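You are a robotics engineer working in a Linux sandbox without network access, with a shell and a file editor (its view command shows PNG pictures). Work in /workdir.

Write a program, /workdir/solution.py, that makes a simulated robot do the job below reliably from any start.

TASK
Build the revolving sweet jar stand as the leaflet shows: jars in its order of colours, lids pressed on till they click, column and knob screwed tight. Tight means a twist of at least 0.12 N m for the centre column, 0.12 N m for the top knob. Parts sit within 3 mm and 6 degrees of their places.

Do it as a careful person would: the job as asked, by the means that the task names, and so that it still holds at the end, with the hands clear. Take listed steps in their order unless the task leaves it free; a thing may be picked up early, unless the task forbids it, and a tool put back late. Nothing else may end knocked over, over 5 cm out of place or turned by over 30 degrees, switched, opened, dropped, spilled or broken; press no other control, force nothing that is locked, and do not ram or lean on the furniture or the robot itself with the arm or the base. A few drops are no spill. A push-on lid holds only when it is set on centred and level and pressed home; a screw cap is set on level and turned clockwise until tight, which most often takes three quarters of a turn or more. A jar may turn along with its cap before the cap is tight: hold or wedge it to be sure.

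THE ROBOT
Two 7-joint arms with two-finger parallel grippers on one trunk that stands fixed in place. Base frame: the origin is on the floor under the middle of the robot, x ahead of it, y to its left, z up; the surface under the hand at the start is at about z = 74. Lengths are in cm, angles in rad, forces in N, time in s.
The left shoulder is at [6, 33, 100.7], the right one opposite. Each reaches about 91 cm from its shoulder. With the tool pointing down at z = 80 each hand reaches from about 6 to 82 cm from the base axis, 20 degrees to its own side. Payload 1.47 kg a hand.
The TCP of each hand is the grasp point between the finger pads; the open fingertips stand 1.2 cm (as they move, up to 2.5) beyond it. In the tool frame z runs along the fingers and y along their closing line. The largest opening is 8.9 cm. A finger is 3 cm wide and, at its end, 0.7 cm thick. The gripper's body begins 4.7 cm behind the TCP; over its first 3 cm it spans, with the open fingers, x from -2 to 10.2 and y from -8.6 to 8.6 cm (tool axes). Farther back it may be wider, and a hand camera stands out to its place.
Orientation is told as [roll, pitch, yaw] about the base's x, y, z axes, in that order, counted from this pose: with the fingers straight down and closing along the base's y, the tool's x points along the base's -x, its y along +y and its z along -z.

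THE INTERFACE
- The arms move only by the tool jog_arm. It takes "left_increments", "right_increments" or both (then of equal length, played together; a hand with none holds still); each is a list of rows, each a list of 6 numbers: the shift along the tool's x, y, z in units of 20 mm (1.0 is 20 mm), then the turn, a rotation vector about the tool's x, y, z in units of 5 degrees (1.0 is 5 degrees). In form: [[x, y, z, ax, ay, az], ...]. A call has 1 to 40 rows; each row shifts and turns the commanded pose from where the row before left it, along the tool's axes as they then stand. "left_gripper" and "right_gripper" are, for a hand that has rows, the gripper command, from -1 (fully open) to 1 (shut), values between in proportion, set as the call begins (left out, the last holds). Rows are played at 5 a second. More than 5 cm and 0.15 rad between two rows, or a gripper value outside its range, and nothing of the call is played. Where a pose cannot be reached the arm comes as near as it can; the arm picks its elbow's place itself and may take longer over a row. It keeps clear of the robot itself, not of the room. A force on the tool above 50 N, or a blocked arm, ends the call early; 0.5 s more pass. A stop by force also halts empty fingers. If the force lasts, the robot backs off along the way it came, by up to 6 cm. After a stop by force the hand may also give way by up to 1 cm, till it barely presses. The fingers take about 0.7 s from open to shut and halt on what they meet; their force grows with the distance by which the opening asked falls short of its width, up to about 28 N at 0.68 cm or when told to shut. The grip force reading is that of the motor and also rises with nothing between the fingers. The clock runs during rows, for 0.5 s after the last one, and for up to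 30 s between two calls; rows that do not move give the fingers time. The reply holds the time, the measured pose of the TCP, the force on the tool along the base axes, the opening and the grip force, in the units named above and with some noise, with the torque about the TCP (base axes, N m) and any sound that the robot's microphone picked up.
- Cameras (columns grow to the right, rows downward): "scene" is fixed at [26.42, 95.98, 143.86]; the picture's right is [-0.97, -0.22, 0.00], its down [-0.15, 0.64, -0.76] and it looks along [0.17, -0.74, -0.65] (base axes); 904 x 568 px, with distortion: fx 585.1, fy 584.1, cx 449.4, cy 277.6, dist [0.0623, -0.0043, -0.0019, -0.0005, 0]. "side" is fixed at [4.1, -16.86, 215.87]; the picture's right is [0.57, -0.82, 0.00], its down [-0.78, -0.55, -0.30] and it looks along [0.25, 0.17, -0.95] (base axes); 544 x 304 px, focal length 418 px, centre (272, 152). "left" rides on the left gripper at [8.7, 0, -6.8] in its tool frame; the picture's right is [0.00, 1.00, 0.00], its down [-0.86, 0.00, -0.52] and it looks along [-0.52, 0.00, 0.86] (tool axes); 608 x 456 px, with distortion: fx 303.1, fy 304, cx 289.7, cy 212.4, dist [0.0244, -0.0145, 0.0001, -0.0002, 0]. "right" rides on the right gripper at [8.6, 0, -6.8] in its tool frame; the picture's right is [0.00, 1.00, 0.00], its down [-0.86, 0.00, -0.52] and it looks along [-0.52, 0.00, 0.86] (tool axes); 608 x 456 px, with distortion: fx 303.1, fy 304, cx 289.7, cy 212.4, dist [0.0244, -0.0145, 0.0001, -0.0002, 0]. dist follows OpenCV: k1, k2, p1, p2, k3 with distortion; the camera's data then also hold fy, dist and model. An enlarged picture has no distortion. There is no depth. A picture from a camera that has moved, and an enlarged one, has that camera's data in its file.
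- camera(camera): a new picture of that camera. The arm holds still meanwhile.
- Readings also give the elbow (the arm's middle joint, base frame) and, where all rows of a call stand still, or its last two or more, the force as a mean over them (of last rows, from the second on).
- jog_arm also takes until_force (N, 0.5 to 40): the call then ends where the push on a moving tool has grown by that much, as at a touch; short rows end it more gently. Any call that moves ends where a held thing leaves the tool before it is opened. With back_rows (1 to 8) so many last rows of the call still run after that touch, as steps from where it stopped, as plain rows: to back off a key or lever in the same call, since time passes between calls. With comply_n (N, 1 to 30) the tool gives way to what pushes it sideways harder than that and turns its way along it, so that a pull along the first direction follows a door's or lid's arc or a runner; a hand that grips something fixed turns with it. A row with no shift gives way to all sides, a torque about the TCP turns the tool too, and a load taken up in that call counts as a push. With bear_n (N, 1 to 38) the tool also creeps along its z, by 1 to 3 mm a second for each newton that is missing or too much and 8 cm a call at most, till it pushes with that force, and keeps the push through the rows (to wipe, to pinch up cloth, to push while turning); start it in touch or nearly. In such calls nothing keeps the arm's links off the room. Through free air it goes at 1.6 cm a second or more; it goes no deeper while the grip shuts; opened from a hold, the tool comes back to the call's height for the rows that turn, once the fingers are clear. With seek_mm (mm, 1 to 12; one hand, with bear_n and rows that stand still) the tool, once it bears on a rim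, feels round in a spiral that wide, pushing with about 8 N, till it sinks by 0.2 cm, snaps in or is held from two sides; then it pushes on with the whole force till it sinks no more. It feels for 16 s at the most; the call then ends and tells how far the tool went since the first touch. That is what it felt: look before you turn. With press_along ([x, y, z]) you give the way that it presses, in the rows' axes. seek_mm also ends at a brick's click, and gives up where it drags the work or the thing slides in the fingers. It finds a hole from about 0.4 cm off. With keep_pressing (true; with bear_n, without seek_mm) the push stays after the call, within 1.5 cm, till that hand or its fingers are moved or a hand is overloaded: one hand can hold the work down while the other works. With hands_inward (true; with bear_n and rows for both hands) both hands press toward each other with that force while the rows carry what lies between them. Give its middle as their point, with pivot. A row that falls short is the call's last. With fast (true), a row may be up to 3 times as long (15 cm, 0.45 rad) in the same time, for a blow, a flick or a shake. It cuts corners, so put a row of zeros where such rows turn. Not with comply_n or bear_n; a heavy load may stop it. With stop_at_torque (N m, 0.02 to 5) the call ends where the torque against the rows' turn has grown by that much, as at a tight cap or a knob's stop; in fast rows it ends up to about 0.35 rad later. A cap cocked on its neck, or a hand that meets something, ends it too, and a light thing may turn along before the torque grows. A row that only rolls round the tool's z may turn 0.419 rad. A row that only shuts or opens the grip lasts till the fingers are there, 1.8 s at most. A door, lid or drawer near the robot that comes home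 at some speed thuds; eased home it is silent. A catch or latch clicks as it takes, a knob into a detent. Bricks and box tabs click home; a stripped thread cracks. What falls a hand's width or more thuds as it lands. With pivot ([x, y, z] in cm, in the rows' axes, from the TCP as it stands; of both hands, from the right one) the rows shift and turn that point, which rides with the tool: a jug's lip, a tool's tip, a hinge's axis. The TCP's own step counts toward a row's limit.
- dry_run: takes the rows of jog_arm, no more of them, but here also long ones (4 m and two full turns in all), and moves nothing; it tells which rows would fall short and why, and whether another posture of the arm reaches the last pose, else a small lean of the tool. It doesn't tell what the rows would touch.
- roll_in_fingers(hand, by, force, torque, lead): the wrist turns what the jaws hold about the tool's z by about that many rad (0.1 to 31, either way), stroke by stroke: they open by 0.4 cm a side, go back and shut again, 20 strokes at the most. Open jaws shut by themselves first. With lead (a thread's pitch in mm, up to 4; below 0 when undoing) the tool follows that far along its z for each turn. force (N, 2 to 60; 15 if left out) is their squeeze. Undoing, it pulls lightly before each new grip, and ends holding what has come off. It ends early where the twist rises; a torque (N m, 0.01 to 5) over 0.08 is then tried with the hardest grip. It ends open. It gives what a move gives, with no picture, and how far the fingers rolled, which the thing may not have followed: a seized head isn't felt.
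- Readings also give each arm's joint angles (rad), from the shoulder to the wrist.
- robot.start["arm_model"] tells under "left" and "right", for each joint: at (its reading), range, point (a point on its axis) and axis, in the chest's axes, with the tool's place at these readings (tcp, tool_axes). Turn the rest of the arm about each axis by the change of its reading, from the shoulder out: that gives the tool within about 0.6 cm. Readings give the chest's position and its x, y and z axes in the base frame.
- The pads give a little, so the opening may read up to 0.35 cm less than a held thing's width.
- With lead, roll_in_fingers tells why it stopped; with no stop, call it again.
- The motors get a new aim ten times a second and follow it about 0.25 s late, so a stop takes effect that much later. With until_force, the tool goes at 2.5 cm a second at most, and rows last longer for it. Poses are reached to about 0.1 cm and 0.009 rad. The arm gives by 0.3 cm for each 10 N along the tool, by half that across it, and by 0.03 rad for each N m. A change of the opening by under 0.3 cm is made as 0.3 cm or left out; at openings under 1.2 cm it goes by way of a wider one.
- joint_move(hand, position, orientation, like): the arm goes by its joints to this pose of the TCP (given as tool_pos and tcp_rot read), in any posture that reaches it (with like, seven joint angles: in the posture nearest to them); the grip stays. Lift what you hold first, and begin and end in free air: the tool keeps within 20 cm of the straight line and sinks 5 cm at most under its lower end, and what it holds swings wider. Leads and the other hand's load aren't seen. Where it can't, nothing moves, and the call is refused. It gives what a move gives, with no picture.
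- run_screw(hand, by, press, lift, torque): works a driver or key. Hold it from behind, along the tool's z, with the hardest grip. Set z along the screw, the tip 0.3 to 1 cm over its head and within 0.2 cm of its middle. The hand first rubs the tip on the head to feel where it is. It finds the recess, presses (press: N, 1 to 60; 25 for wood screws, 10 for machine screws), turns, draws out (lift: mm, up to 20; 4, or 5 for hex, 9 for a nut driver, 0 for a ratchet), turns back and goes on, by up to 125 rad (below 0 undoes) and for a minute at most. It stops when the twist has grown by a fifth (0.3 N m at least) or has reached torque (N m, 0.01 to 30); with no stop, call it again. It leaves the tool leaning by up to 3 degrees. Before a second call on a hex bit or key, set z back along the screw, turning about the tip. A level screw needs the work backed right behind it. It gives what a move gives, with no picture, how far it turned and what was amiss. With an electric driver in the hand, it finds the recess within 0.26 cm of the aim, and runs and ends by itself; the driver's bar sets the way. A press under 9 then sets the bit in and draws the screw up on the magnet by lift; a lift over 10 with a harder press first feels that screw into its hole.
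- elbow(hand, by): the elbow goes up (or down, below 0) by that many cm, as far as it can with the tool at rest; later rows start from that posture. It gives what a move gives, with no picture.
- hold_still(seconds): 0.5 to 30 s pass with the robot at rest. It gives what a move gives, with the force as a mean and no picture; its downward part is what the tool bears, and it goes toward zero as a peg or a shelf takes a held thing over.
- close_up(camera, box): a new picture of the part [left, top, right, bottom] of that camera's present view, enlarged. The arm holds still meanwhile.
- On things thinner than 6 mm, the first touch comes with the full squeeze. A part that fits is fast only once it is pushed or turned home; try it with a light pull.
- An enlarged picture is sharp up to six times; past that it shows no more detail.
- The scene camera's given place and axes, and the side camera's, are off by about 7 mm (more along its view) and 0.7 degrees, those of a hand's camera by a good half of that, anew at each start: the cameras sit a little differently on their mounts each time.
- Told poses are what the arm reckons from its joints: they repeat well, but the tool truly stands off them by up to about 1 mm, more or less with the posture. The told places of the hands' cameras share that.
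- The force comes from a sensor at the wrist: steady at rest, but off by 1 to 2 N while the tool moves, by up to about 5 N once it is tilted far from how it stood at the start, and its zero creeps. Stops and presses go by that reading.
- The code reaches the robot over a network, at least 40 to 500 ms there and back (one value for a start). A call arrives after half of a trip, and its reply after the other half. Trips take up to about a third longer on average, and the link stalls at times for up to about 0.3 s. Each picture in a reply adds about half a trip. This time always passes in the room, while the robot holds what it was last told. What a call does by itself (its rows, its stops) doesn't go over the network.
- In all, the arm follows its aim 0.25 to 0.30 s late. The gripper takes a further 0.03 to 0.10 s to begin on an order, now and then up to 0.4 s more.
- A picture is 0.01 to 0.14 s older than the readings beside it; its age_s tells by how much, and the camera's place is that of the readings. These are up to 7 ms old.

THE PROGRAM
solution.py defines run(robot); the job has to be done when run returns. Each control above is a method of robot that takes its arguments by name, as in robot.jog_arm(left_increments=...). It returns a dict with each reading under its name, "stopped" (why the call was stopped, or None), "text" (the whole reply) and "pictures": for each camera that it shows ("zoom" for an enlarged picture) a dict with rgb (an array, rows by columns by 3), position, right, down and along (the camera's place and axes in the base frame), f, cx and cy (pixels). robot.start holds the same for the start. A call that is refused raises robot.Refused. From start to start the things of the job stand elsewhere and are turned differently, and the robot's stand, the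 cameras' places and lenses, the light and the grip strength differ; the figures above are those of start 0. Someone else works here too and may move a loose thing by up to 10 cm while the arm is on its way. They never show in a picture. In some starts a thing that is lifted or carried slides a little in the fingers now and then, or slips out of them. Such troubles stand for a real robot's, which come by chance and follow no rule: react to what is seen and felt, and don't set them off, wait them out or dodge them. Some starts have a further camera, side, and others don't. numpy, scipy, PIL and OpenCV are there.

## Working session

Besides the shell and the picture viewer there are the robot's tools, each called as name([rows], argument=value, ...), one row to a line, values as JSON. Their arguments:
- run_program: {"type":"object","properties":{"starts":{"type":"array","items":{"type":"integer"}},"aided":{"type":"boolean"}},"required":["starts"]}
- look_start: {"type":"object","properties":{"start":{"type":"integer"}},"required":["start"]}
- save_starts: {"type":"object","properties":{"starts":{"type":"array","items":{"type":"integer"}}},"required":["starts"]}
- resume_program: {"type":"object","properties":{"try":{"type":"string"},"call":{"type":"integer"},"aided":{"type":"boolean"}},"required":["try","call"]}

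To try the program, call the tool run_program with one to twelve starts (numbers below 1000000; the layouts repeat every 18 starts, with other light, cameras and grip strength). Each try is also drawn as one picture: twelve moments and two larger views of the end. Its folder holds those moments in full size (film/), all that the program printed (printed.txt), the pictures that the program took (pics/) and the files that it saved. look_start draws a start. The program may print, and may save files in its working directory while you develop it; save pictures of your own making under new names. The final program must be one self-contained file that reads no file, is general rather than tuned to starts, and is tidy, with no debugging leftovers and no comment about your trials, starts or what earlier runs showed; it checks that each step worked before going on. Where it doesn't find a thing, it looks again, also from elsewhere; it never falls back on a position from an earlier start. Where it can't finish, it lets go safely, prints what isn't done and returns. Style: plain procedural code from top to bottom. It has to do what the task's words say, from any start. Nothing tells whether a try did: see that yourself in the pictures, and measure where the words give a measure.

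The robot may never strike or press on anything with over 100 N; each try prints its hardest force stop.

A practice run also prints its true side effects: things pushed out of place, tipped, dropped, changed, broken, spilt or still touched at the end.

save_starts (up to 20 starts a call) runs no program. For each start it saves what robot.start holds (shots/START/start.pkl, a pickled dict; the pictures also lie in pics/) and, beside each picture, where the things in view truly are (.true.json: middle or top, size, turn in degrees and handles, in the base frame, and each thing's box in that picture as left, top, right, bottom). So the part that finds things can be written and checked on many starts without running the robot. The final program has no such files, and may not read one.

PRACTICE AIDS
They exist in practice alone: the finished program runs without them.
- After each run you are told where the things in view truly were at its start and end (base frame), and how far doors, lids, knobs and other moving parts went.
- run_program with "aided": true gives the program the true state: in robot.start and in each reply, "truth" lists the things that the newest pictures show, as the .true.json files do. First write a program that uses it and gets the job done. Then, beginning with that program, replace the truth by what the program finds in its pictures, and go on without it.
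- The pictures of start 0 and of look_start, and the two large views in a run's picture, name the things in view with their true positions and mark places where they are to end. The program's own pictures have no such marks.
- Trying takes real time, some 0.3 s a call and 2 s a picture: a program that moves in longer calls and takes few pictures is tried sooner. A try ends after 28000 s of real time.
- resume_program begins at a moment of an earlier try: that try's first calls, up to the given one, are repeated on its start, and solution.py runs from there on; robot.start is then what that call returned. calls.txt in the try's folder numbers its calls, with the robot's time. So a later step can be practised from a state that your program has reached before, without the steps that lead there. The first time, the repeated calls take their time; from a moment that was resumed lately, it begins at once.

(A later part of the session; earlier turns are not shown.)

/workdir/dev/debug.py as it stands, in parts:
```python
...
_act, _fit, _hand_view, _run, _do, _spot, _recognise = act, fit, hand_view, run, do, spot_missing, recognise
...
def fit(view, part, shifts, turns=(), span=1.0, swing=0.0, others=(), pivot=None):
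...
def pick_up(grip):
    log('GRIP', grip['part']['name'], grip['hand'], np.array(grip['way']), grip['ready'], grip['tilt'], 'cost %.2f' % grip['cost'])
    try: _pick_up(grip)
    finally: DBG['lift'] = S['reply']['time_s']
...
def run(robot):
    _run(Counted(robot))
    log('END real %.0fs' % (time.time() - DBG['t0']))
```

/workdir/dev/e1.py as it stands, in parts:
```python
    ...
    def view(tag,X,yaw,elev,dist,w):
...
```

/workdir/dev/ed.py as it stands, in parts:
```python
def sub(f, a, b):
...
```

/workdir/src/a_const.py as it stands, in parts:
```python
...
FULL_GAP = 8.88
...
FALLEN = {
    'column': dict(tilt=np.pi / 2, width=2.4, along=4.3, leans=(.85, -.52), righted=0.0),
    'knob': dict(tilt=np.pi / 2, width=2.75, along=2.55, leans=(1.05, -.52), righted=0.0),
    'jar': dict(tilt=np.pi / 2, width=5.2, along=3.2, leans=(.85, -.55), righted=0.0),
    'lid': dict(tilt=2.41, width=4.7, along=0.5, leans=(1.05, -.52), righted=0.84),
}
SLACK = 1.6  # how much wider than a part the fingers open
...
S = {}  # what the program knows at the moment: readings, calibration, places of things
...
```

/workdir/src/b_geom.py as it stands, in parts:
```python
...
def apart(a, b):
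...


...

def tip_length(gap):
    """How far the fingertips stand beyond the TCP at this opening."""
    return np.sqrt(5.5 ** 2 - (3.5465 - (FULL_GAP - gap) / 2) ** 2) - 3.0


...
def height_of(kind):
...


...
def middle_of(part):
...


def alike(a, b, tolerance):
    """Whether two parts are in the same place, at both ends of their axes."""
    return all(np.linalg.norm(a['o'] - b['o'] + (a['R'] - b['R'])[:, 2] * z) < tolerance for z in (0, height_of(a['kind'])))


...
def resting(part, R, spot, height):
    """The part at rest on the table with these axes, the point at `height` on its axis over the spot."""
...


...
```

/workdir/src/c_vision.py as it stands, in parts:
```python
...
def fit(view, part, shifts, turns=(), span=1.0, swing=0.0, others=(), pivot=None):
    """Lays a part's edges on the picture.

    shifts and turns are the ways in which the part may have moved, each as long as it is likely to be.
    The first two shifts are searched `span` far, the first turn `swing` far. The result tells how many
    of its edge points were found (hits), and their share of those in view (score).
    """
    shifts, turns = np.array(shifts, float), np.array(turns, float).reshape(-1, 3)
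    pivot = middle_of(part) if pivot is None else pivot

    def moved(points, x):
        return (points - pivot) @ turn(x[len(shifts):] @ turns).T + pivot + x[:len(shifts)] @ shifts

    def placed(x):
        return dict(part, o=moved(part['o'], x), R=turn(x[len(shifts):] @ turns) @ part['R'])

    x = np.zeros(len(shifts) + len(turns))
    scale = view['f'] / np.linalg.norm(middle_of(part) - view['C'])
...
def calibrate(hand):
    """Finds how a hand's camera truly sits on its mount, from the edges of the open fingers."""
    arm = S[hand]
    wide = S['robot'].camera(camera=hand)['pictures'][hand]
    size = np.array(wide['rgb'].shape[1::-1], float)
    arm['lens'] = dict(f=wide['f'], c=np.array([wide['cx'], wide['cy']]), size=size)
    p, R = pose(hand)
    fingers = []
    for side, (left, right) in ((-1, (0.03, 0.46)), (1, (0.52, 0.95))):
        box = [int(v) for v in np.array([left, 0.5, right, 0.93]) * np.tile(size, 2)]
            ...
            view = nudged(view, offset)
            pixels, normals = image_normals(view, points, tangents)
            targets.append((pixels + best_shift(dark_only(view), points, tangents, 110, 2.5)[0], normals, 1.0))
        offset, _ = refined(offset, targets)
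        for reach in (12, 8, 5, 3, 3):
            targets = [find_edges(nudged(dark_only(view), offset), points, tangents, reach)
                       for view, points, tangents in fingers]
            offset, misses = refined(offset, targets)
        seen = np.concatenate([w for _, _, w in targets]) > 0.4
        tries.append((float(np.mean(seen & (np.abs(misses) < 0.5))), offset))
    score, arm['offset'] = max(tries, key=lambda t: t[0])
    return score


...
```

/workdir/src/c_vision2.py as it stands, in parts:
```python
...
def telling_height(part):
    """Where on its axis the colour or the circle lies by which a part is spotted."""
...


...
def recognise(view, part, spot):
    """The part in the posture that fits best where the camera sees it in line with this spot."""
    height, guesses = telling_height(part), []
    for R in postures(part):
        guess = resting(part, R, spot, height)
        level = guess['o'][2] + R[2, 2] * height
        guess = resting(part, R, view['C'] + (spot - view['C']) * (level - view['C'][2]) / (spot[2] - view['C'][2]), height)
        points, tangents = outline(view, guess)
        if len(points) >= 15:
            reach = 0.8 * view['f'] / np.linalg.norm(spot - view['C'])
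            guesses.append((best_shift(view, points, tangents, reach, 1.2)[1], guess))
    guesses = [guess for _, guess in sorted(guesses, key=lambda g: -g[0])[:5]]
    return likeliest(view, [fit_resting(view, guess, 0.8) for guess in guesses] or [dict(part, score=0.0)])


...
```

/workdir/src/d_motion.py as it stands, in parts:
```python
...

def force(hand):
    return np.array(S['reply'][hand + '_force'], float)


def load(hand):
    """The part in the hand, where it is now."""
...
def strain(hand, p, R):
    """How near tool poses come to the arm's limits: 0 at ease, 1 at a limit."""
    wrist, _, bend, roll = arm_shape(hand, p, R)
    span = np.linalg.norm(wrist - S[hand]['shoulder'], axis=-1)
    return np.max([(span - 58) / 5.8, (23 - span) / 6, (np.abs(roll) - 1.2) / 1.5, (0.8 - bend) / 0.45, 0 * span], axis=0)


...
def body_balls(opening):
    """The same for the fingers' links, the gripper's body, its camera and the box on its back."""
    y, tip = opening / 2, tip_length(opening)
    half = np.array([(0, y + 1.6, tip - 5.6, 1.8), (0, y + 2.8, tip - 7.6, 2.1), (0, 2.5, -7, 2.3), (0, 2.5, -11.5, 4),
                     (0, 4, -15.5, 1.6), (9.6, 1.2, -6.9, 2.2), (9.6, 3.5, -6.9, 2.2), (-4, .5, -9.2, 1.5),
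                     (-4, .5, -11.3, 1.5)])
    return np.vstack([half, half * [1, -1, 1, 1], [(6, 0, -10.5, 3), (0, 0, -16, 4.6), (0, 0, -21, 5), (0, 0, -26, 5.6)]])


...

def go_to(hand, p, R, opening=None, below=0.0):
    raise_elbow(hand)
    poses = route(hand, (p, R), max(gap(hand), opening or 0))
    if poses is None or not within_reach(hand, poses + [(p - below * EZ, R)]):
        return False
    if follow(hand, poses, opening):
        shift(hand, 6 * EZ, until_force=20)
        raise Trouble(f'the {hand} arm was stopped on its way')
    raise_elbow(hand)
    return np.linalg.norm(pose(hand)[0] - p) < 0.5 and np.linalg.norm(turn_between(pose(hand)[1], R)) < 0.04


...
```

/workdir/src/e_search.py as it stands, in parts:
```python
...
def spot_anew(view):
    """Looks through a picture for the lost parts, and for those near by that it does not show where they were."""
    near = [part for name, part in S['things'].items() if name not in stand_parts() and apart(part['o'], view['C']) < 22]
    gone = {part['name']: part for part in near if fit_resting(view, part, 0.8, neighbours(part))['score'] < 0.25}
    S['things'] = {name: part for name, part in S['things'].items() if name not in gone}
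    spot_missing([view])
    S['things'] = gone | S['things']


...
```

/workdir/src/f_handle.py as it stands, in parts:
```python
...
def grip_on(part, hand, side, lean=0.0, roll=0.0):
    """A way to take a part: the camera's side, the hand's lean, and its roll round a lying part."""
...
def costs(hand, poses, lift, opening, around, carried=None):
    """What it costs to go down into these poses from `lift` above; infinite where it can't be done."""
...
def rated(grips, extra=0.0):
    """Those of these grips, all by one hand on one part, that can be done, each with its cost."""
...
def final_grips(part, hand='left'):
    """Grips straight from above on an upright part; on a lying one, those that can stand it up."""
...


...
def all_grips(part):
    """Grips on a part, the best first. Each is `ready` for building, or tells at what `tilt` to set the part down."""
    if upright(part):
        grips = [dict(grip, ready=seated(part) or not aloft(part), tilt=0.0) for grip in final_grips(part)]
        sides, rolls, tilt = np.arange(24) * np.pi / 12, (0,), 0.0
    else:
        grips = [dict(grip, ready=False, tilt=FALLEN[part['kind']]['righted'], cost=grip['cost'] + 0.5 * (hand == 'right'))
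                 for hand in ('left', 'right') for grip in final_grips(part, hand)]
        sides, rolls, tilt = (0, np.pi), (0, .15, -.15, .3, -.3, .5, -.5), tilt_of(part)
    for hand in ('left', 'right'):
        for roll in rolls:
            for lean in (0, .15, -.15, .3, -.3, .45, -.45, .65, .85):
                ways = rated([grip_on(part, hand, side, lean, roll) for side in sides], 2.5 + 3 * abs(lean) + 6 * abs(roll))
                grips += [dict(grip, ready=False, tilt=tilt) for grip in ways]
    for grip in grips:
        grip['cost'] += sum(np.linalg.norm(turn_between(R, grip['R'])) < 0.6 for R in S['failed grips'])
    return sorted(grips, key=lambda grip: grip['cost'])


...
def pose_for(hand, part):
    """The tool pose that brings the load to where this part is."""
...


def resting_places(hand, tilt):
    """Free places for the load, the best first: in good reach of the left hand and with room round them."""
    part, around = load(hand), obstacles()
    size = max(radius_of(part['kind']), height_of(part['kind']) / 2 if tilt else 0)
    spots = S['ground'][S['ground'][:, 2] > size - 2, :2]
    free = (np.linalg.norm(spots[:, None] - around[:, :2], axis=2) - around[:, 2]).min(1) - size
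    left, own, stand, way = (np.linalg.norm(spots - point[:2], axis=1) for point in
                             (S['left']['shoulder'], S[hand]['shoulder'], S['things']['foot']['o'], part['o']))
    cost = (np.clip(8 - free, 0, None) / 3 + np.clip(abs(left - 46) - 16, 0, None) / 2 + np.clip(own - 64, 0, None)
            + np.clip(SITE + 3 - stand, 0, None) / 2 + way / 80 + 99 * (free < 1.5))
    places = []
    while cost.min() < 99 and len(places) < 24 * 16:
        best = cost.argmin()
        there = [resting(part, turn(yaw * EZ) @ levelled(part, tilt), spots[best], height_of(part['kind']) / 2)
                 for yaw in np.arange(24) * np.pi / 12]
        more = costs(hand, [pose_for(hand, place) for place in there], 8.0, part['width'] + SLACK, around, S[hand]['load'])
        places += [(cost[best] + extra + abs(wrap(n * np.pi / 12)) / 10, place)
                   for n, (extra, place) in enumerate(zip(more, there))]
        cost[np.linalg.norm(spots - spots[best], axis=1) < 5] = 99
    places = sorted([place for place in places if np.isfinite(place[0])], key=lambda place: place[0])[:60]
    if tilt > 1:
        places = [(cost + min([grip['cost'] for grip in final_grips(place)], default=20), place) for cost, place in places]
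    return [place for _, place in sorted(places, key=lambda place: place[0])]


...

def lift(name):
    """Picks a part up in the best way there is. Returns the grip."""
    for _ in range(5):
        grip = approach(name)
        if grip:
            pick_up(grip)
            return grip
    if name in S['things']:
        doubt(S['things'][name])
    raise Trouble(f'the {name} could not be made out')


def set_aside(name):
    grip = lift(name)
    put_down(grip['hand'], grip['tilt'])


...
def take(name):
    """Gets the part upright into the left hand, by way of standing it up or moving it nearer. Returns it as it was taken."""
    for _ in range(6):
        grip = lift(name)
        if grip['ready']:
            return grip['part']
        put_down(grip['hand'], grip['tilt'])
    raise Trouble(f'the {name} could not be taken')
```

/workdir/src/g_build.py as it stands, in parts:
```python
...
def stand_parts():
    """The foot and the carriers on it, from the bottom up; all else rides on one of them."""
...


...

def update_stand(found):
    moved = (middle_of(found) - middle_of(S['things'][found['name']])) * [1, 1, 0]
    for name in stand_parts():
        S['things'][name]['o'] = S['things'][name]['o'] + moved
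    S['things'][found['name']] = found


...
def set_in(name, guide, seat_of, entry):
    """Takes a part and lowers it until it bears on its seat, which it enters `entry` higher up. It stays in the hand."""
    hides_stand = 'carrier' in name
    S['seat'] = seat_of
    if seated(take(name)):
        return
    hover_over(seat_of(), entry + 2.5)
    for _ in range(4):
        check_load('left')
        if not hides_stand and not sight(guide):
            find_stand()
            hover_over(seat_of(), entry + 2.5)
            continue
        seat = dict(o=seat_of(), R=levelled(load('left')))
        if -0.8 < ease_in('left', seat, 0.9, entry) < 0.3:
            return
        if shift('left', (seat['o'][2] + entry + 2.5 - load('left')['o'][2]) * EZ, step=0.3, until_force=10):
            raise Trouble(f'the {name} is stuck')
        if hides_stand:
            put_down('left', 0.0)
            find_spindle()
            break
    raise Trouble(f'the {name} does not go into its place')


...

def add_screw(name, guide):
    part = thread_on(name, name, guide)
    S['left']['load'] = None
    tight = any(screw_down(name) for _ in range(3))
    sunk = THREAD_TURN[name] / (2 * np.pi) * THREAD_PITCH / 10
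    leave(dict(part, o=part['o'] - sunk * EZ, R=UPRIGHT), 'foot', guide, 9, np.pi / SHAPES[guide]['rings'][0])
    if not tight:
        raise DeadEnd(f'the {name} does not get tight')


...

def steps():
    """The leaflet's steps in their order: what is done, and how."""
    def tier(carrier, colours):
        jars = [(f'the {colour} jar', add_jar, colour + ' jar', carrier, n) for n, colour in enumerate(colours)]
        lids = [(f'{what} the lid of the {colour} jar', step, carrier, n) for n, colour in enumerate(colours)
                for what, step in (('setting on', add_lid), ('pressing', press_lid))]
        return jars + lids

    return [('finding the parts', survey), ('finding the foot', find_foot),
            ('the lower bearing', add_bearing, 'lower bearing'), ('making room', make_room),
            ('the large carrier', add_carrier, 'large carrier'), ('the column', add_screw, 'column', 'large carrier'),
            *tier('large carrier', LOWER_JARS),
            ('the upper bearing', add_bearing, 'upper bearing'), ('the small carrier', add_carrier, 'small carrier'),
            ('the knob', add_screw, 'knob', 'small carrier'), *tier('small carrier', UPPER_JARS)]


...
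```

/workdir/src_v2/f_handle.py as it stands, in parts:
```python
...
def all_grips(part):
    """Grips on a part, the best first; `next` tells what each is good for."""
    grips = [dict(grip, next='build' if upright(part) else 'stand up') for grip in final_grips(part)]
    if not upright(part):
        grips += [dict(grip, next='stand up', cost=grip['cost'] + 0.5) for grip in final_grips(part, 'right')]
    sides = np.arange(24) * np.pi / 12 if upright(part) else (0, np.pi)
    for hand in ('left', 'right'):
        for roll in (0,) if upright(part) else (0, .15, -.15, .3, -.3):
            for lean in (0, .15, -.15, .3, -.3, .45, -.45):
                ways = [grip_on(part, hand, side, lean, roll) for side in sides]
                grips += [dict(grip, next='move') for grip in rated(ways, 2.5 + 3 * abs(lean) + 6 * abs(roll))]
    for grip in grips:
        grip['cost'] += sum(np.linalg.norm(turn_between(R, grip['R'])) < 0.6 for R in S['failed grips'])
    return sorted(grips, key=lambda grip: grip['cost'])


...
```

```bash
cd /workdir && cat dev/debug.py dev/mk.py dev/e18.py dev/t_over.py dev/lg.py dev/audit.py dev/ed.py
```

```text
# ======================= DEV ONLY
import pickle, time, traceback
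np.set_printoptions(suppress=True, linewidth=200, precision=2)
DBG = dict(step=0, n=0, calls=0, truth=[], quiet=0, t0=time.time())
_act, _fit, _hand_view, _run, _do, _spot, _recognise = act, fit, hand_view, run, do, spot_missing, recognise
LOG = open('log.txt', 'w')
def log(*a): print('[%d|%.0fs]' % (DBG['calls'], S['reply']['time_s']), *a, file=LOG, flush=True)
class Counted:
    def __init__(s, r): s._r = r
    def __getattr__(s, n):
        v = getattr(s._r, n)
        if n in ('start', 'Refused'): return v
        def f(**k):
            DBG['calls'] += 1
            r = v(**k)
            if r.get('truth'): DBG['truth'] = r['truth']
            if n == 'dry_run' and any('fall short' in key for key in r): log('DRY', r['text'][:300])
            return r
        return f
def act(control, **k):
    r = _act(control, **k)
    h = k.get('hand') or ('left' if 'left_increments' in k else 'right')
    skip = ('time_s', 'left_', 'right_', 'chest', 'left joints allow', 'right joints allow')
    extra = [l for l in r['text'].split('\n') if l and not l.startswith(skip)]
    opts = {a.replace(h + '_', ''): round(b, 2) for a, b in k.items() if 'increments' not in a and a != 'hand'}
    w, e, bend, roll = arm_shape(h, *pose(h))
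    log(control[:4], h[0], len(k.get(h + '_increments', [])), opts or '', r[h + '_tool_pos'], r[h + '_tcp_rot'], 'F', r[h + '_force'], 'gap', r[h + '_finger_gap'], 'q7 %.2f/%.2f' % (r[h + '_joint angles'][6], roll), 'el %.0f/%.0f' % (r[h + '_elbow'][2], e[2]), extra or '')
    return r
def hand_view(hand, picture):
    v = _hand_view(hand, picture); v['call'] = DBG['calls']
    return v
def overlay(view, parts, others=()):
    im = view['rgb'][:, :, ::-1].copy()
    for part, col in parts:
        for u in project(view, outline(view, part, others)[0]):
            cv2.circle(im, tuple(int(a) for a in np.round(u * 8)), 7, col, -1, cv2.LINE_AA, 3)
    return im
def true_error(part):
    key = {'large carrier': 'large', 'small carrier': 'small', 'jar': 'sweet jar'}.get(part['kind'], part['kind'])
    c = [t for t in DBG['truth'] if key in t['name']]
    if not c: return ''
    t = min(c, key=lambda t: np.linalg.norm(t['centre'] - middle_of(part)))
    if np.linalg.norm(t['centre'] - middle_of(part)) > 6: return 'ERR?'
    return 'ERR %s tilt %s yaw %s' % (middle_of(part) - t['centre'], t.get('tilt'), t.get('yaw'))
def fit(view, part, shifts, turns=(), span=1.0, swing=0.0, others=(), pivot=None):
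    r = _fit(view, part, shifts, turns, span, swing, others, pivot)
    if DBG['quiet']: return r
    DBG['n'] += 1
    name = 'f%03d_c%d_%s' % (DBG['n'], view.get('call', 0), part['kind'].replace(' ', ''))
    log('fit', name, 'o', r['o'], 'd', r['o'] - part['o'], 'axis', r['R'][:, 2], 'yaw %.1f' % np.degrees(bearing_of(r['R'][:, 0])), 'score %.2f' % r['score'], true_error(r))
    im = overlay(view, [(r, (255, 0, 0))], others); cv2.putText(im, '%s %.2f' % (name, r['score']), (5, 20), 0, .6, (0, 0, 255), 2)
    cv2.imwrite(name + '.jpg', im, [cv2.IMWRITE_JPEG_QUALITY, 80])
    pickle.dump((dict({k: v for k, v in view.items() if k not in ('rgb', 'cache', 'fingers')}, gap=gap(view['hand']), truth=DBG['truth'], jpg=cv2.imencode('.jpg', view['rgb'], [cv2.IMWRITE_JPEG_QUALITY, 95])[1], fing=cv2.imencode('.png', view['fingers'])[1]), part, shifts, turns, span, swing, others, pivot, r), open(name + '.pkl', 'wb'))
    return r
def recognise(view, part, spot):
    DBG['quiet'] += 1; r = _recognise(view, part, spot); DBG['quiet'] -= 1
    if not DBG['quiet']: log('recognise', r['o'], r['R'][:, 2], 'score %.2f' % r['score'])
    return r
def spot_missing(views):
    before = set(S['things'])
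    DBG['quiet'] += 1; _spot(views); DBG['quiet'] -= 1
    log('SPOTTED', ' | '.join('%s %.0f,%.0f %.2f' % (n, *p['o'][:2], p['score']) for n, p in S['things'].items() if n not in before), 'MISSING', [n for n, _, _ in PARTS if n not in S['things'] and n not in S['used']])
    for v in views:
        pickle.dump({k: x for k, x in v.items() if k != 'cache'}, open('w%03d.pkl' % v['call'], 'wb')) if len(views) == 1 else None
_check_load = check_load
def check_load(hand, *more):
    a = S[hand]['load']; w0 = load(hand); _check_load(hand, *more); b = S[hand]['load']
    log('LOAD', a['name'], 'slid(tool)', middle_of(b) - middle_of(a), 'rot', turn_between(a['R'], b['R']), 'before', true_error(w0), 'after', true_error(load(hand)))
_lose = lose
def lose(part, *a):
    log('LOSE', part['name'], part['o'], S['reply'].get('heard'), 'since lift %.1f' % (S['reply']['time_s'] - DBG.get('lift', 0))); _lose(part, *a)
_pick_up = pick_up
def pick_up(grip):
    log('GRIP', grip['part']['name'], grip['hand'], np.array(grip['way']), grip['ready'], grip['tilt'], 'cost %.2f' % grip['cost'])
    try: _pick_up(grip)
    finally: DBG['lift'] = S['reply']['time_s']
def do(step, *a):
    log('STEP', step.__name__, a, 'real %.0fs cpu %.0fs' % (time.time() - DBG['t0'], time.process_time()))
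    pickle.dump(({k: v for k, v in S.items() if k not in ('robot', 'reply', 'seat')}, DBG['calls'], DBG['step']), open('state_%04d.pkl' % DBG['calls'], 'wb')); DBG['step'] += 1
    def wrapped(*a):
        try: step(*a)
        except Exception as e:
            log('TROUBLE', repr(e)); raise
    return _do(wrapped, *a)
def run(robot):
    _run(Counted(robot))
    log('END real %.0fs' % (time.time() - DBG['t0']))
"""mk.py [state.pkl [experiment.py]] -> solution.py"""
import sys,glob,base64,zlib
src=''.join(open(f).read() for f in sorted(glob.glob('/workdir/src/*.py')))+open('/workdir/dev/debug.py').read()
if len(sys.argv)>2 and sys.argv[1]=='-': src+=open(sys.argv[2]).read()
elif len(sys.argv)>1:
    blob=base64.b85encode(zlib.compress(open(sys.argv[1],'rb').read())).decode()
    src+='''
import base64, zlib
def run(robot):
    state, calls, done = (pickle.loads(zlib.decompress(base64.b85decode(%r))) + (None,))[:3]
    S.clear(); S.update(state, robot=Counted(robot), reply=robot.start); DBG['calls'] = calls
    for k, v in (('clicked', False), ('slid', False), ('seat', None)): S.setdefault(k, v)
    S['reply'] = S['robot'].hold_still(seconds=0.5)
    resumed(done)
    log('END')
def resumed(done):
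    to_do = steps()[done:]; DBG['step'] = done
    while to_do and do(*to_do[0][1:]): to_do.pop(0)
    print('left:', [t[0] for t in to_do])
'''%blob
    if len(sys.argv)>2: src+=open(sys.argv[2]).read()
open('/workdir/solution.py','w').write(src)

# drop experiment
FIRST = {}
for line_ in '''47.72 2|40.94 6|53.59 7|38.27 8|48.22 9|46.28 10|39.64 14|43.6 18|40.38 21|41.21 5'''.split('|'):
    x_, st_ = line_.split(); FIRST[float(x_)] = int(st_)
_hover_over, _seek, _views = hover_over, seek, views_over_stand
RNG = np.random.default_rng()
def truth_of(tag, kind):
    key = {'large carrier': 'large', 'small carrier': 'small', 'jar': 'sweet jar'}.get(kind, kind)
    f = S['things']['foot']['o']
    log(tag, [(t['name'][:9], np.round(t['centre'] - f, 1).tolist(), t.get('tilt')) for t in DBG['truth'] if key in t['name'] and apart(t['centre'], f) < 20])
def hover_over(seat, height):
    first = FIRST[min(FIRST, key=lambda x: abs(x - S['robot'].start['left_tool_pos'][0]))]
    step = DBG['step'] - 1
    if step < first or DBG.get('dropped') == step: return _hover_over(seat, height)
    DBG['dropped'] = step
    global follow
    plain = follow
    def cut(hand, poses, opening=None, **k):
        global follow
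        if hand != 'left': return plain(hand, poses, opening, **k)
        follow = plain
        f = S['things']['foot']['o']
        over = [n for n, (p, R) in enumerate(poses) if apart(p, f) < (9.5 if step > 4 else 7)]
        n = RNG.choice(over + [len(poses) - 1])
        plain(hand, poses[:n + 1])
        kind = load(hand)['kind']
        log('DROP', load(hand)['name'], 'at', load(hand)['o'] - f, 'seat', seat - f)
        act('jog_arm', left_increments=[[0.0] * 6], left_gripper=float(1 - 2 * min(gap(hand) + 2.5, 8.8) / FULL_GAP))
        part, S[hand]['load'] = load(hand), None
        act('hold_still', seconds=1.5)
        lose(part); DBG['kind'] = kind
        cv2.imwrite('drop%02d.jpg' % step, look('left')['rgb'][:, :, ::-1]); truth_of('LANDED', kind)
        shift('left', 4 * EZ)
        raise Trouble('dropped on purpose')
    follow = cut
    try: _hover_over(seat, height)
    finally: follow = plain
def views_over_stand(spot):
    for v in _views(spot):
        pickle.dump((dict({k: x for k, x in v.items() if k != 'cache'}, truth=DBG['truth']), {k: x for k, x in S.items() if k not in ('robot', 'reply', 'seat')}), open('over%04d.pkl' % v['call'], 'wb'))
        DBG['quiet'] = 1
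        yield v
_seek_on_stand, _find_stand = seek_on_stand, find_stand
def find_stand():
    try: _find_stand()
    finally: DBG['quiet'] = 0
def seek_on_stand(name):
    try: r = _seek_on_stand(name)
    finally: DBG['quiet'] = 0
    p = S['things'].get(name)
    log('ONSTAND', name, r, *([p['o'] - S['things']['foot']['o'], p['R'][:, 2], 'score %.2f hits %.0f' % (p['score'], p['hits']), true_error(p)] if r else []))
    return r
_lookouts = lookouts
def lookouts(n):
    return _lookouts(n) if DBG['step'] <= 1 else list(_lookouts(0))[3:4] if n == 0 else []
exec(open('dev/lib.py').read())
import re,time
def err(part,truth):
    key = {'large carrier': 'large', 'small carrier': 'small', 'jar': 'sweet jar'}.get(part['kind'], part['kind'])
    c=[t for t in truth if key in t['name']]
    t=min(c,key=lambda t:np.linalg.norm(t['centre']-middle_of(part))); return (middle_of(part)-t['centre']).round(2), t.get('tilt')
def find_stand(): pass
_cl=clearest
def clearest(f):
    global CAND; CAND=sorted(f,key=lambda p:-p['hits']*p['score']); return _cl(f)
for s in sys.argv[1:]:
    d=f'runs/030_start{s}'; calls=sorted(int(f[-8:-4]) for f in glob.glob(d+'/over*.pkl'))
    pend=False
    for l in open(d+'/log.txt'):
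        if 'DROP' in l or 'slipped' in l: pend=True; lev=float(l.split()[-1].strip(']')) if 'DROP' in l and l.split()[-1]!=']' else float(l.split()[-2]) if 'DROP' in l else (3.7 if s=='5' else 2.4)
        m=re.match(r'\[(\d+)\|\d+s\] ONSTAND (.*?) (True|False)',l)
        if m and pend:
            pend=False; c=int(m[1]); name=m[2]
            later=[int(x) for x in re.findall(r'\[(\d+)\|\d+s\] (?:GRIP|STEP)',open(d+'/log.txt').read()) if int(x)>c]
            use=[k for k in calls if c-5<=k<(later[0] if later else 9999)][:4]
            L=[pickle.load(open(d+f'/over{k:04d}.pkl','rb')) for k in use]
            st=[x[1] for k,x in zip(use,L) if k<=c][-1]; S.clear(); S.update(st); S['things'].pop(name,0); S['mistakes']=[]
            V=[dict(x[0],cache={}) for x in L]
            ws=sorted(k for k in (int(f[-7:-4]) for f in glob.glob(d+'/w*.pkl')) if k<c)[-3:]
            T=V[-1]['truth']; V=[dict(pickle.load(open(d+f'/w{k:03d}.pkl','rb')),cache={}) for k in ws[:2]]+[v for k,v in zip(use,V) if k<=c][-1:]
            S['seat']=lambda:np.array([0,0,S['table']+lev])
            views_over_stand=lambda spot:V
            t=time.time(); CAND=[]; r=seek_on_stand(name)
            print(s,c,name,len(V),'views %.0fcm'%max(apart(a['C'],b['C']) for a in V for b in V),r,'%.0fs'%(time.time()-t),*['| %s %.2f %.0f %s'%((p['o']-S['things']['foot']['o']).round(2),p['score'],p['hits'],err(p,T)) for p in CAND[:2]],flush=True)
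"""lg.py run_dir from_call to_call [grep] : compact log"""
import sys,re
d,a,b=sys.argv[1],int(sys.argv[2]),int(sys.argv[3]); pat=sys.argv[4] if len(sys.argv)>4 else ''
for l in open(f'runs/{d}/log.txt'):
    m=re.match(r'\[(\d+)\|',l)
    if not m or not a<=int(m[1])<=b or not re.search(pat,l): continue
    l=re.sub(r'\["stopped in row (\d+) \(\w+ hand\): the force on the tool changed by as much[^"]*"',r'[touch@\1',l)
    l=re.sub(r" q7 \S+ el \S+",'',l).replace('jog_ ','').replace("'until_force'",'uf').replace("'gripper'",'g').replace(', ',' ')
    l=re.sub(r'\s+',' ',l); l=re.sub(r'; the commanded pose.*?(?=["\'])','',l)
    print(l[:230])
"""audit.py run_prefix : what was not nominal"""
import sys,re,glob,numpy as np
for d in sorted(glob.glob('/workdir/runs/%s*'%sys.argv[1]),key=lambda d:int(d.split('start')[1])):
    out=[];step='';low={};pushes=[]
    for l in open(d+'/log.txt'):
        m=re.match(r'\[(\d+)\|\d+s\] (.*)',l)
        if not m: continue
        c,t=m[1],m[2]
        if t.startswith('STEP'): step=re.sub(r"[()',]|carrier|add_",'',t[5:t.index('real')]).strip()
        elif t.startswith('TROUBLE'): out.append(f'{c} T:{t[17:60]}')
        elif t.startswith('LOSE'): out.append(f"{c} lose {t[5:t.index('[')]}")
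        elif t.startswith('DRY'): out.append(f'{c} dry')
        elif 'comply_n' in t or 'seek_mm' in t: out.append(f"{c} {'seek' if 'seek_mm' in t else 'comply'}({step})")
        elif t.startswith('LOAD'):
            s=np.array(re.search(r'slid\(tool\) \[([^\]]*)',t)[1].split(),float); r=np.array(re.search(r'rot \[([^\]]*)',t)[1].split(),float)
            if abs(s).max()>.2 or abs(r).max()>.06: out.append(f"{c} slid {t[5:t.index('slid')]}{s}{abs(r).max()}")
        elif t.startswith('GRIP') and step=='make_room': out.append(f"{c} room {t[5:t.index('[')]}")
        elif t.startswith('roll'):
            out.append('R%s'%re.search(r'fingers rolled: ([-\d.]+)',t)[1]+('t' if 'torque' in t.split('el ')[-1] else ''))
        elif t.startswith('fit'):
            k=t.split()[1].split('_')[2]; sc=float(re.search(r'score (\S+)',t)[1])
            if sc<.45 and (k,c) not in low: low[k,c]=1; out.append(f'{c} low {k} {sc}')
        m=re.search(r' F \[([^\]]*)\]',t)
        if m and 'bear_n' not in t:
            F=np.linalg.norm(np.array(m[1].split(','),float))
            if F>8: out.append(f'{c} F{F:.0f}')
    print(d.split('/')[-1],' | '.join(out))
def sub(f, a, b):
    f='/workdir/src/'+f if '/' not in f else f
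    s=open(f).read(); assert s.count(a)==1, (f,a,s.count(a)); open(f,'w').write(s.replace(a,b))
def fn(f, name, new):
    """replace a whole top-level function"""
    import re
    f='/workdir/src/'+f; s=open(f).read(); i=s.index('def %s('%name)
    m=re.search(r'\n\n\n(?=\S)',s[i:]); j=i+m.start() if m else len(s.rstrip('\n'))
    open(f,'w').write(s[:i]+new.strip('\n')+s[j:] if new else s[:i]+s[j+3:])
```

```bash
cd /workdir && cp -r src src_v5 && awk 'length>120{print FILENAME":"FNR": "length}' src/*.py; python3 - <<'E'
import ast,re,glob
src=''.join(open(f).read() for f in sorted(glob.glob('/workdir/src/*.py')))
t=ast.parse(src)
names=[n.name for n in t.body if isinstance(n,(ast.FunctionDef,ast.ClassDef))]
for n in t.body:
    if isinstance(n,ast.Assign):
        names+=[x.id for tg in n.targets for x in ast.walk(tg) if isinstance(x,ast.Name)]
used=[x.id for x in ast.walk(t) if isinstance(x,ast.Name) and isinstance(x.ctx,ast.Load)]
print('unused',[n for n in names if n not in used])
print('once',[n for n in names if used.count(n)==1])
print('nodoc',[(n.name,n.end_lineno-n.lineno) for n in t.body if isinstance(n,ast.FunctionDef) and not ast.get_docstring(n) and n.end_lineno-n.lineno>3])
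for n in t.body:
    if isinstance(n,ast.FunctionDef):
        loads={x.id for x in ast.walk(n) if isinstance(x,ast.Name) and isinstance(x.ctx,ast.Load)}
        st={x.id for x in ast.walk(n) if isinstance(x,ast.Name) and isinstance(x.ctx,ast.Store)}|{a.arg for x in ast.walk(n) if isinstance(x,ast.arguments) for a in x.args}
        if st-loads-{'_'}: print(n.name,'unused locals',st-loads-{'_'})
        if st&set(names): print(n.name,'shadows',st&set(names))
E
```

```text
src/b_geom.py:76: 124
src/c_vision2.py:141: 124
src/d_motion.py:109: 122
src/d_motion.py:126: 122
src/e_search.py:54: 121
src/f_handle.py:65: 123
src/f_handle.py:71: 124
src/f_handle.py:171: 123
src/f_handle.py:177: 123
src/f_handle.py:266: 125
src/g_build.py:184: 121
unused ['force', 'run']
once ['thing', 'picture_axes', 'finger_boxes', 'edge_maps', 'hidden_by', 'edges_of', 'calibrate', 'commonest_hue', 'colour_match', 'roundness', 'likely_spots', 'on_leaflet', 'sightings', 'spot_leaflet', 'finger_balls', 'body_balls', 'sweep', 'route', 'within_reach', 'survey', 'spot_anew', 'lie_of', 'approach', 'pick_up', 'resting_places', 'ease_in', 'free_up', 'take', 'seek_on_stand', 'find_spindle', 'uncover', 'find_foot', 'make_room', 'screw_down', 'add_jar', 'add_lid', 'press_lid', 'recover', 'FOREARM_DROOP', 'WRIST_OFFSET', 'WRIST_LENGTH', 'FINGER_EDGES', 'RING_CIRCLES', 'LOWER_SITE', 'CRUISE', 'SPINDLE_TIPS', 'TORQUE']
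nodoc [('commonest_hue', 4), ('go_to', 9), ('pick_up', 27), ('update_stand', 4), ('add_screw', 7), ('add_jar', 5), ('run', 11)]
tip_length shadows {'gap'}
posts shadows {'steps'}
find_edges shadows {'steps'}
hidden_by shadows {'steps'}
calibrate shadows {'seen'}
laid_flat shadows {'steps'}
disc shadows {'steps'}
roundness shadows {'steps'}
grip_on shadows {'lift'}
costs shadows {'lift'}
rated shadows {'lift'}
find_stand shadows {'steps'}
```

```bash
cd /workdir && python3 - <<'E'
exec(open('dev/ed.py').read())
sub('b_geom.py','''    return all(np.linalg.norm(a['o'] - b['o'] + (a['R'] - b['R'])[:, 2] * z) < tolerance for z in (0, height_of(a['kind'])))''',
'''    ends = a['o'] - b['o'] + np.outer([0, height_of(a['kind'])], (a['R'] - b['R'])[:, 2])
    return bool(np.linalg.norm(ends, axis=1).max() < tolerance)''')
sub('b_geom.py','''def tip_length(gap):''','''def tip_length(opening):''')
sub('b_geom.py','''(FULL_GAP - gap) / 2''','''(FULL_GAP - opening) / 2''')
sub('c_vision2.py','''        guess = resting(part, R, spot, height)
        level = guess['o'][2] + R[2, 2] * height
        guess = resting(part, R, view['C'] + (spot - view['C']) * (level - view['C'][2]) / (spot[2] - view['C'][2]), height)
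''','''        level = resting(part, R, spot, height)['o'][2] + R[2, 2] * height
        guess = resting(part, R, view['C'] + ray * (level - view['C'][2]) / ray[2], height)
''')
sub('c_vision2.py','''    height, guesses = telling_height(part), []
''','''    height, ray, guesses = telling_height(part), spot - view['C'], []
''')
sub('c_vision2.py','''0.8 * view['f'] / np.linalg.norm(spot - view['C'])''','''0.8 * view['f'] / np.linalg.norm(ray)''')
sub('d_motion.py','''    return np.max([(span - 58) / 5.8, (23 - span) / 6, (np.abs(roll) - 1.2) / 1.5, (0.8 - bend) / 0.45, 0 * span], axis=0)''',
'''    limits = [(span - 58) / 5.8, (23 - span) / 6, (np.abs(roll) - 1.2) / 1.5, (0.8 - bend) / 0.45]
    return np.maximum(np.max(limits, axis=0), 0)''')
sub('d_motion.py','''    return np.vstack([half, half * [1, -1, 1, 1], [(6, 0, -10.5, 3), (0, 0, -16, 4.6), (0, 0, -21, 5), (0, 0, -26, 5.6)]])''',
'''    middle = [(6, 0, -10.5, 3), (0, 0, -16, 4.6), (0, 0, -21, 5), (0, 0, -26, 5.6)]
    return np.vstack([half, half * [1, -1, 1, 1], middle])''')
sub('d_motion.py','''def force(hand):
    return np.array(S['reply'][hand + '_force'], float)


''','')
sub('e_search.py','''    near = [part for name, part in S['things'].items() if name not in stand_parts() and apart(part['o'], view['C']) < 22]
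''','''    loose = [part for name, part in S['things'].items() if name not in stand_parts()]
    near = [part for part in loose if apart(part['o'], view['C']) < 22]
''')
sub('f_handle.py','''        grips = [dict(grip, ready=False, tilt=FALLEN[part['kind']]['righted'], cost=grip['cost'] + 0.5 * (hand == 'right'))
''','''        righted = FALLEN[part['kind']]['righted']
        grips = [dict(grip, ready=False, tilt=righted, cost=grip['cost'] + 0.5 * (hand == 'right'))
''')
sub('f_handle.py','''                ways = rated([grip_on(part, hand, side, lean, roll) for side in sides], 2.5 + 3 * abs(lean) + 6 * abs(roll))
                grips += [dict(grip, ready=False, tilt=tilt) for grip in ways]
''','''                ways = [grip_on(part, hand, side, lean, roll) for side in sides]
                awkward = 2.5 + 3 * abs(lean) + 6 * abs(roll)
                grips += [dict(grip, ready=False, tilt=tilt) for grip in rated(ways, awkward)]
''')
sub('f_handle.py','''        more = costs(hand, [pose_for(hand, place) for place in there], 8.0, part['width'] + SLACK, around, S[hand]['load'])
''','''        poses = [pose_for(hand, place) for place in there]
        more = costs(hand, poses, 8.0, part['width'] + SLACK, around, S[hand]['load'])
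''')
sub('f_handle.py','''        places = [(cost + min([grip['cost'] for grip in final_grips(place)], default=20), place) for cost, place in places]
''','''        places = [(cost + min([grip['cost'] for grip in final_grips(place)], default=20), place)
                  for cost, place in places]
''')
sub('f_handle.py','''    """Gets the part upright into the left hand, by way of standing it up or moving it nearer. Returns it as it was taken."""''',
'''    """Gets a part upright into the left hand, if need be by standing it up or moving it nearer first. Returns it."""''')
sub('g_build.py','''    """Takes a part and lowers it until it bears on its seat, which it enters `entry` higher up. It stays in the hand."""''',
'''    """Takes a part and lowers it onto its seat, which it enters `entry` higher up. It stays in the hand."""''')
# fit without pivot
sub('c_vision.py','''swing=0.0, others=(), pivot=None):''','''swing=0.0, others=()):''')
sub('c_vision.py','''    pivot = middle_of(part) if pivot is None else pivot
''','''    pivot = middle_of(part)
''')
sub('c_vision.py','''        seen = np.concatenate([w for _, _, w in targets]) > 0.4
        tries.append((float(np.mean(seen & (np.abs(misses) < 0.5))), offset))''','''        clear = np.concatenate([w for _, _, w in targets]) > 0.4
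        tries.append((float(np.mean(clear & (np.abs(misses) < 0.5))), offset))''')
sub('c_vision.py','''"""Finds how a hand's camera truly sits on its mount, from the edges of the open fingers."""''','''"""Finds how a hand's camera truly sits, from the edges of the open fingers. Returns the share that fits."""''')
# names that shadowed
sub('g_build.py','def steps():','def leaflet_steps():')
sub('g_build.py','to_do = steps()','to_do = leaflet_steps()')
sub('f_handle.py','def lift(name):','def fetch(name):')
s=open('src/f_handle.py').read(); assert s.count('grip = lift(name)')==2; open('src/f_handle.py','w').write(s.replace('grip = lift(name)','grip = fetch(name)'))
sub('d_motion.py','''def go_to(hand, p, R, opening=None, below=0.0):
''','''def go_to(hand, p, R, opening=None, below=0.0):
    """The same without regard to the other hand."""
''')
sub('f_handle.py','''def pick_up(grip):
''','''def pick_up(grip):
    """Goes down, shuts the fingers, checks the part's width and how it sits, and lifts it a little."""
''')
sub('g_build.py','''def update_stand(found):
''','''def update_stand(found):
    """Takes over a new fit of the foot or a carrier; the rest of the stand has moved with it."""
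''')
sub('g_build.py','''def add_screw(name, guide):
''','''def add_screw(name, guide):
    """Sets the column or the knob on its thread and screws it tight."""
''')
sub('g_build.py','''def run(robot):
''','''def run(robot):
    """Does the steps one after another for as long as they work, and takes the hands away."""
''')
sub('dev/debug.py','''def fit(view, part, shifts, turns=(), span=1.0, swing=0.0, others=(), pivot=None):
    r = _fit(view, part, shifts, turns, span, swing, others, pivot)''','''def fit(view, part, shifts, turns=(), span=1.0, swing=0.0, others=(), pivot=None):
    r = _fit(view, part, shifts, turns, span, swing, others)''')
sub('dev/mk.py','to_do = steps()[done:]','to_do = leaflet_steps()[done:]')
E
awk 'length>120{print FILENAME":"FNR": "length}' src/*.py; cat dev/lib.py | head -30; df -h /workdir | tail -1; du -sh runs
```

```text
import sys,os,glob,pickle,json
import numpy as np, cv2
SRC=''.join(open(f).read() for f in sorted(glob.glob('/workdir/src/*.py')))
exec(SRC)
np.set_printoptions(suppress=True, linewidth=200, precision=3)

def load_fit(f):
    v, *rest = pickle.load(open(f, 'rb'))
    v.update(rgb=cv2.imdecode(v['jpg'], 1), fingers=cv2.imdecode(v['fing'], 0), cache={})
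    return (v, *rest)
def layout(s):
    import re
    txt=open('/workdir/layouts.txt').read().split('== ')[1:][s%18]; out=[]
    for l in txt.split('\n')[1:]:
        m=re.match(r'\s+([a-z ]+) \[([^\]]*)\] \[[^\]]*\] (\S+) (\S+)',l)
        if m: out.append((m[1],np.array(eval('['+m[2]+']')),float(m[3]),float(m[4])))
    return out
/dev/vda        252G  5.8G   76G   8% /
4.4G	runs
```

```bash
cd /workdir && python3 dev/mk.py - dev/e18.py && python3 -c "import ast;ast.parse(open('solution.py').read())"
```

```text
(no output)
```

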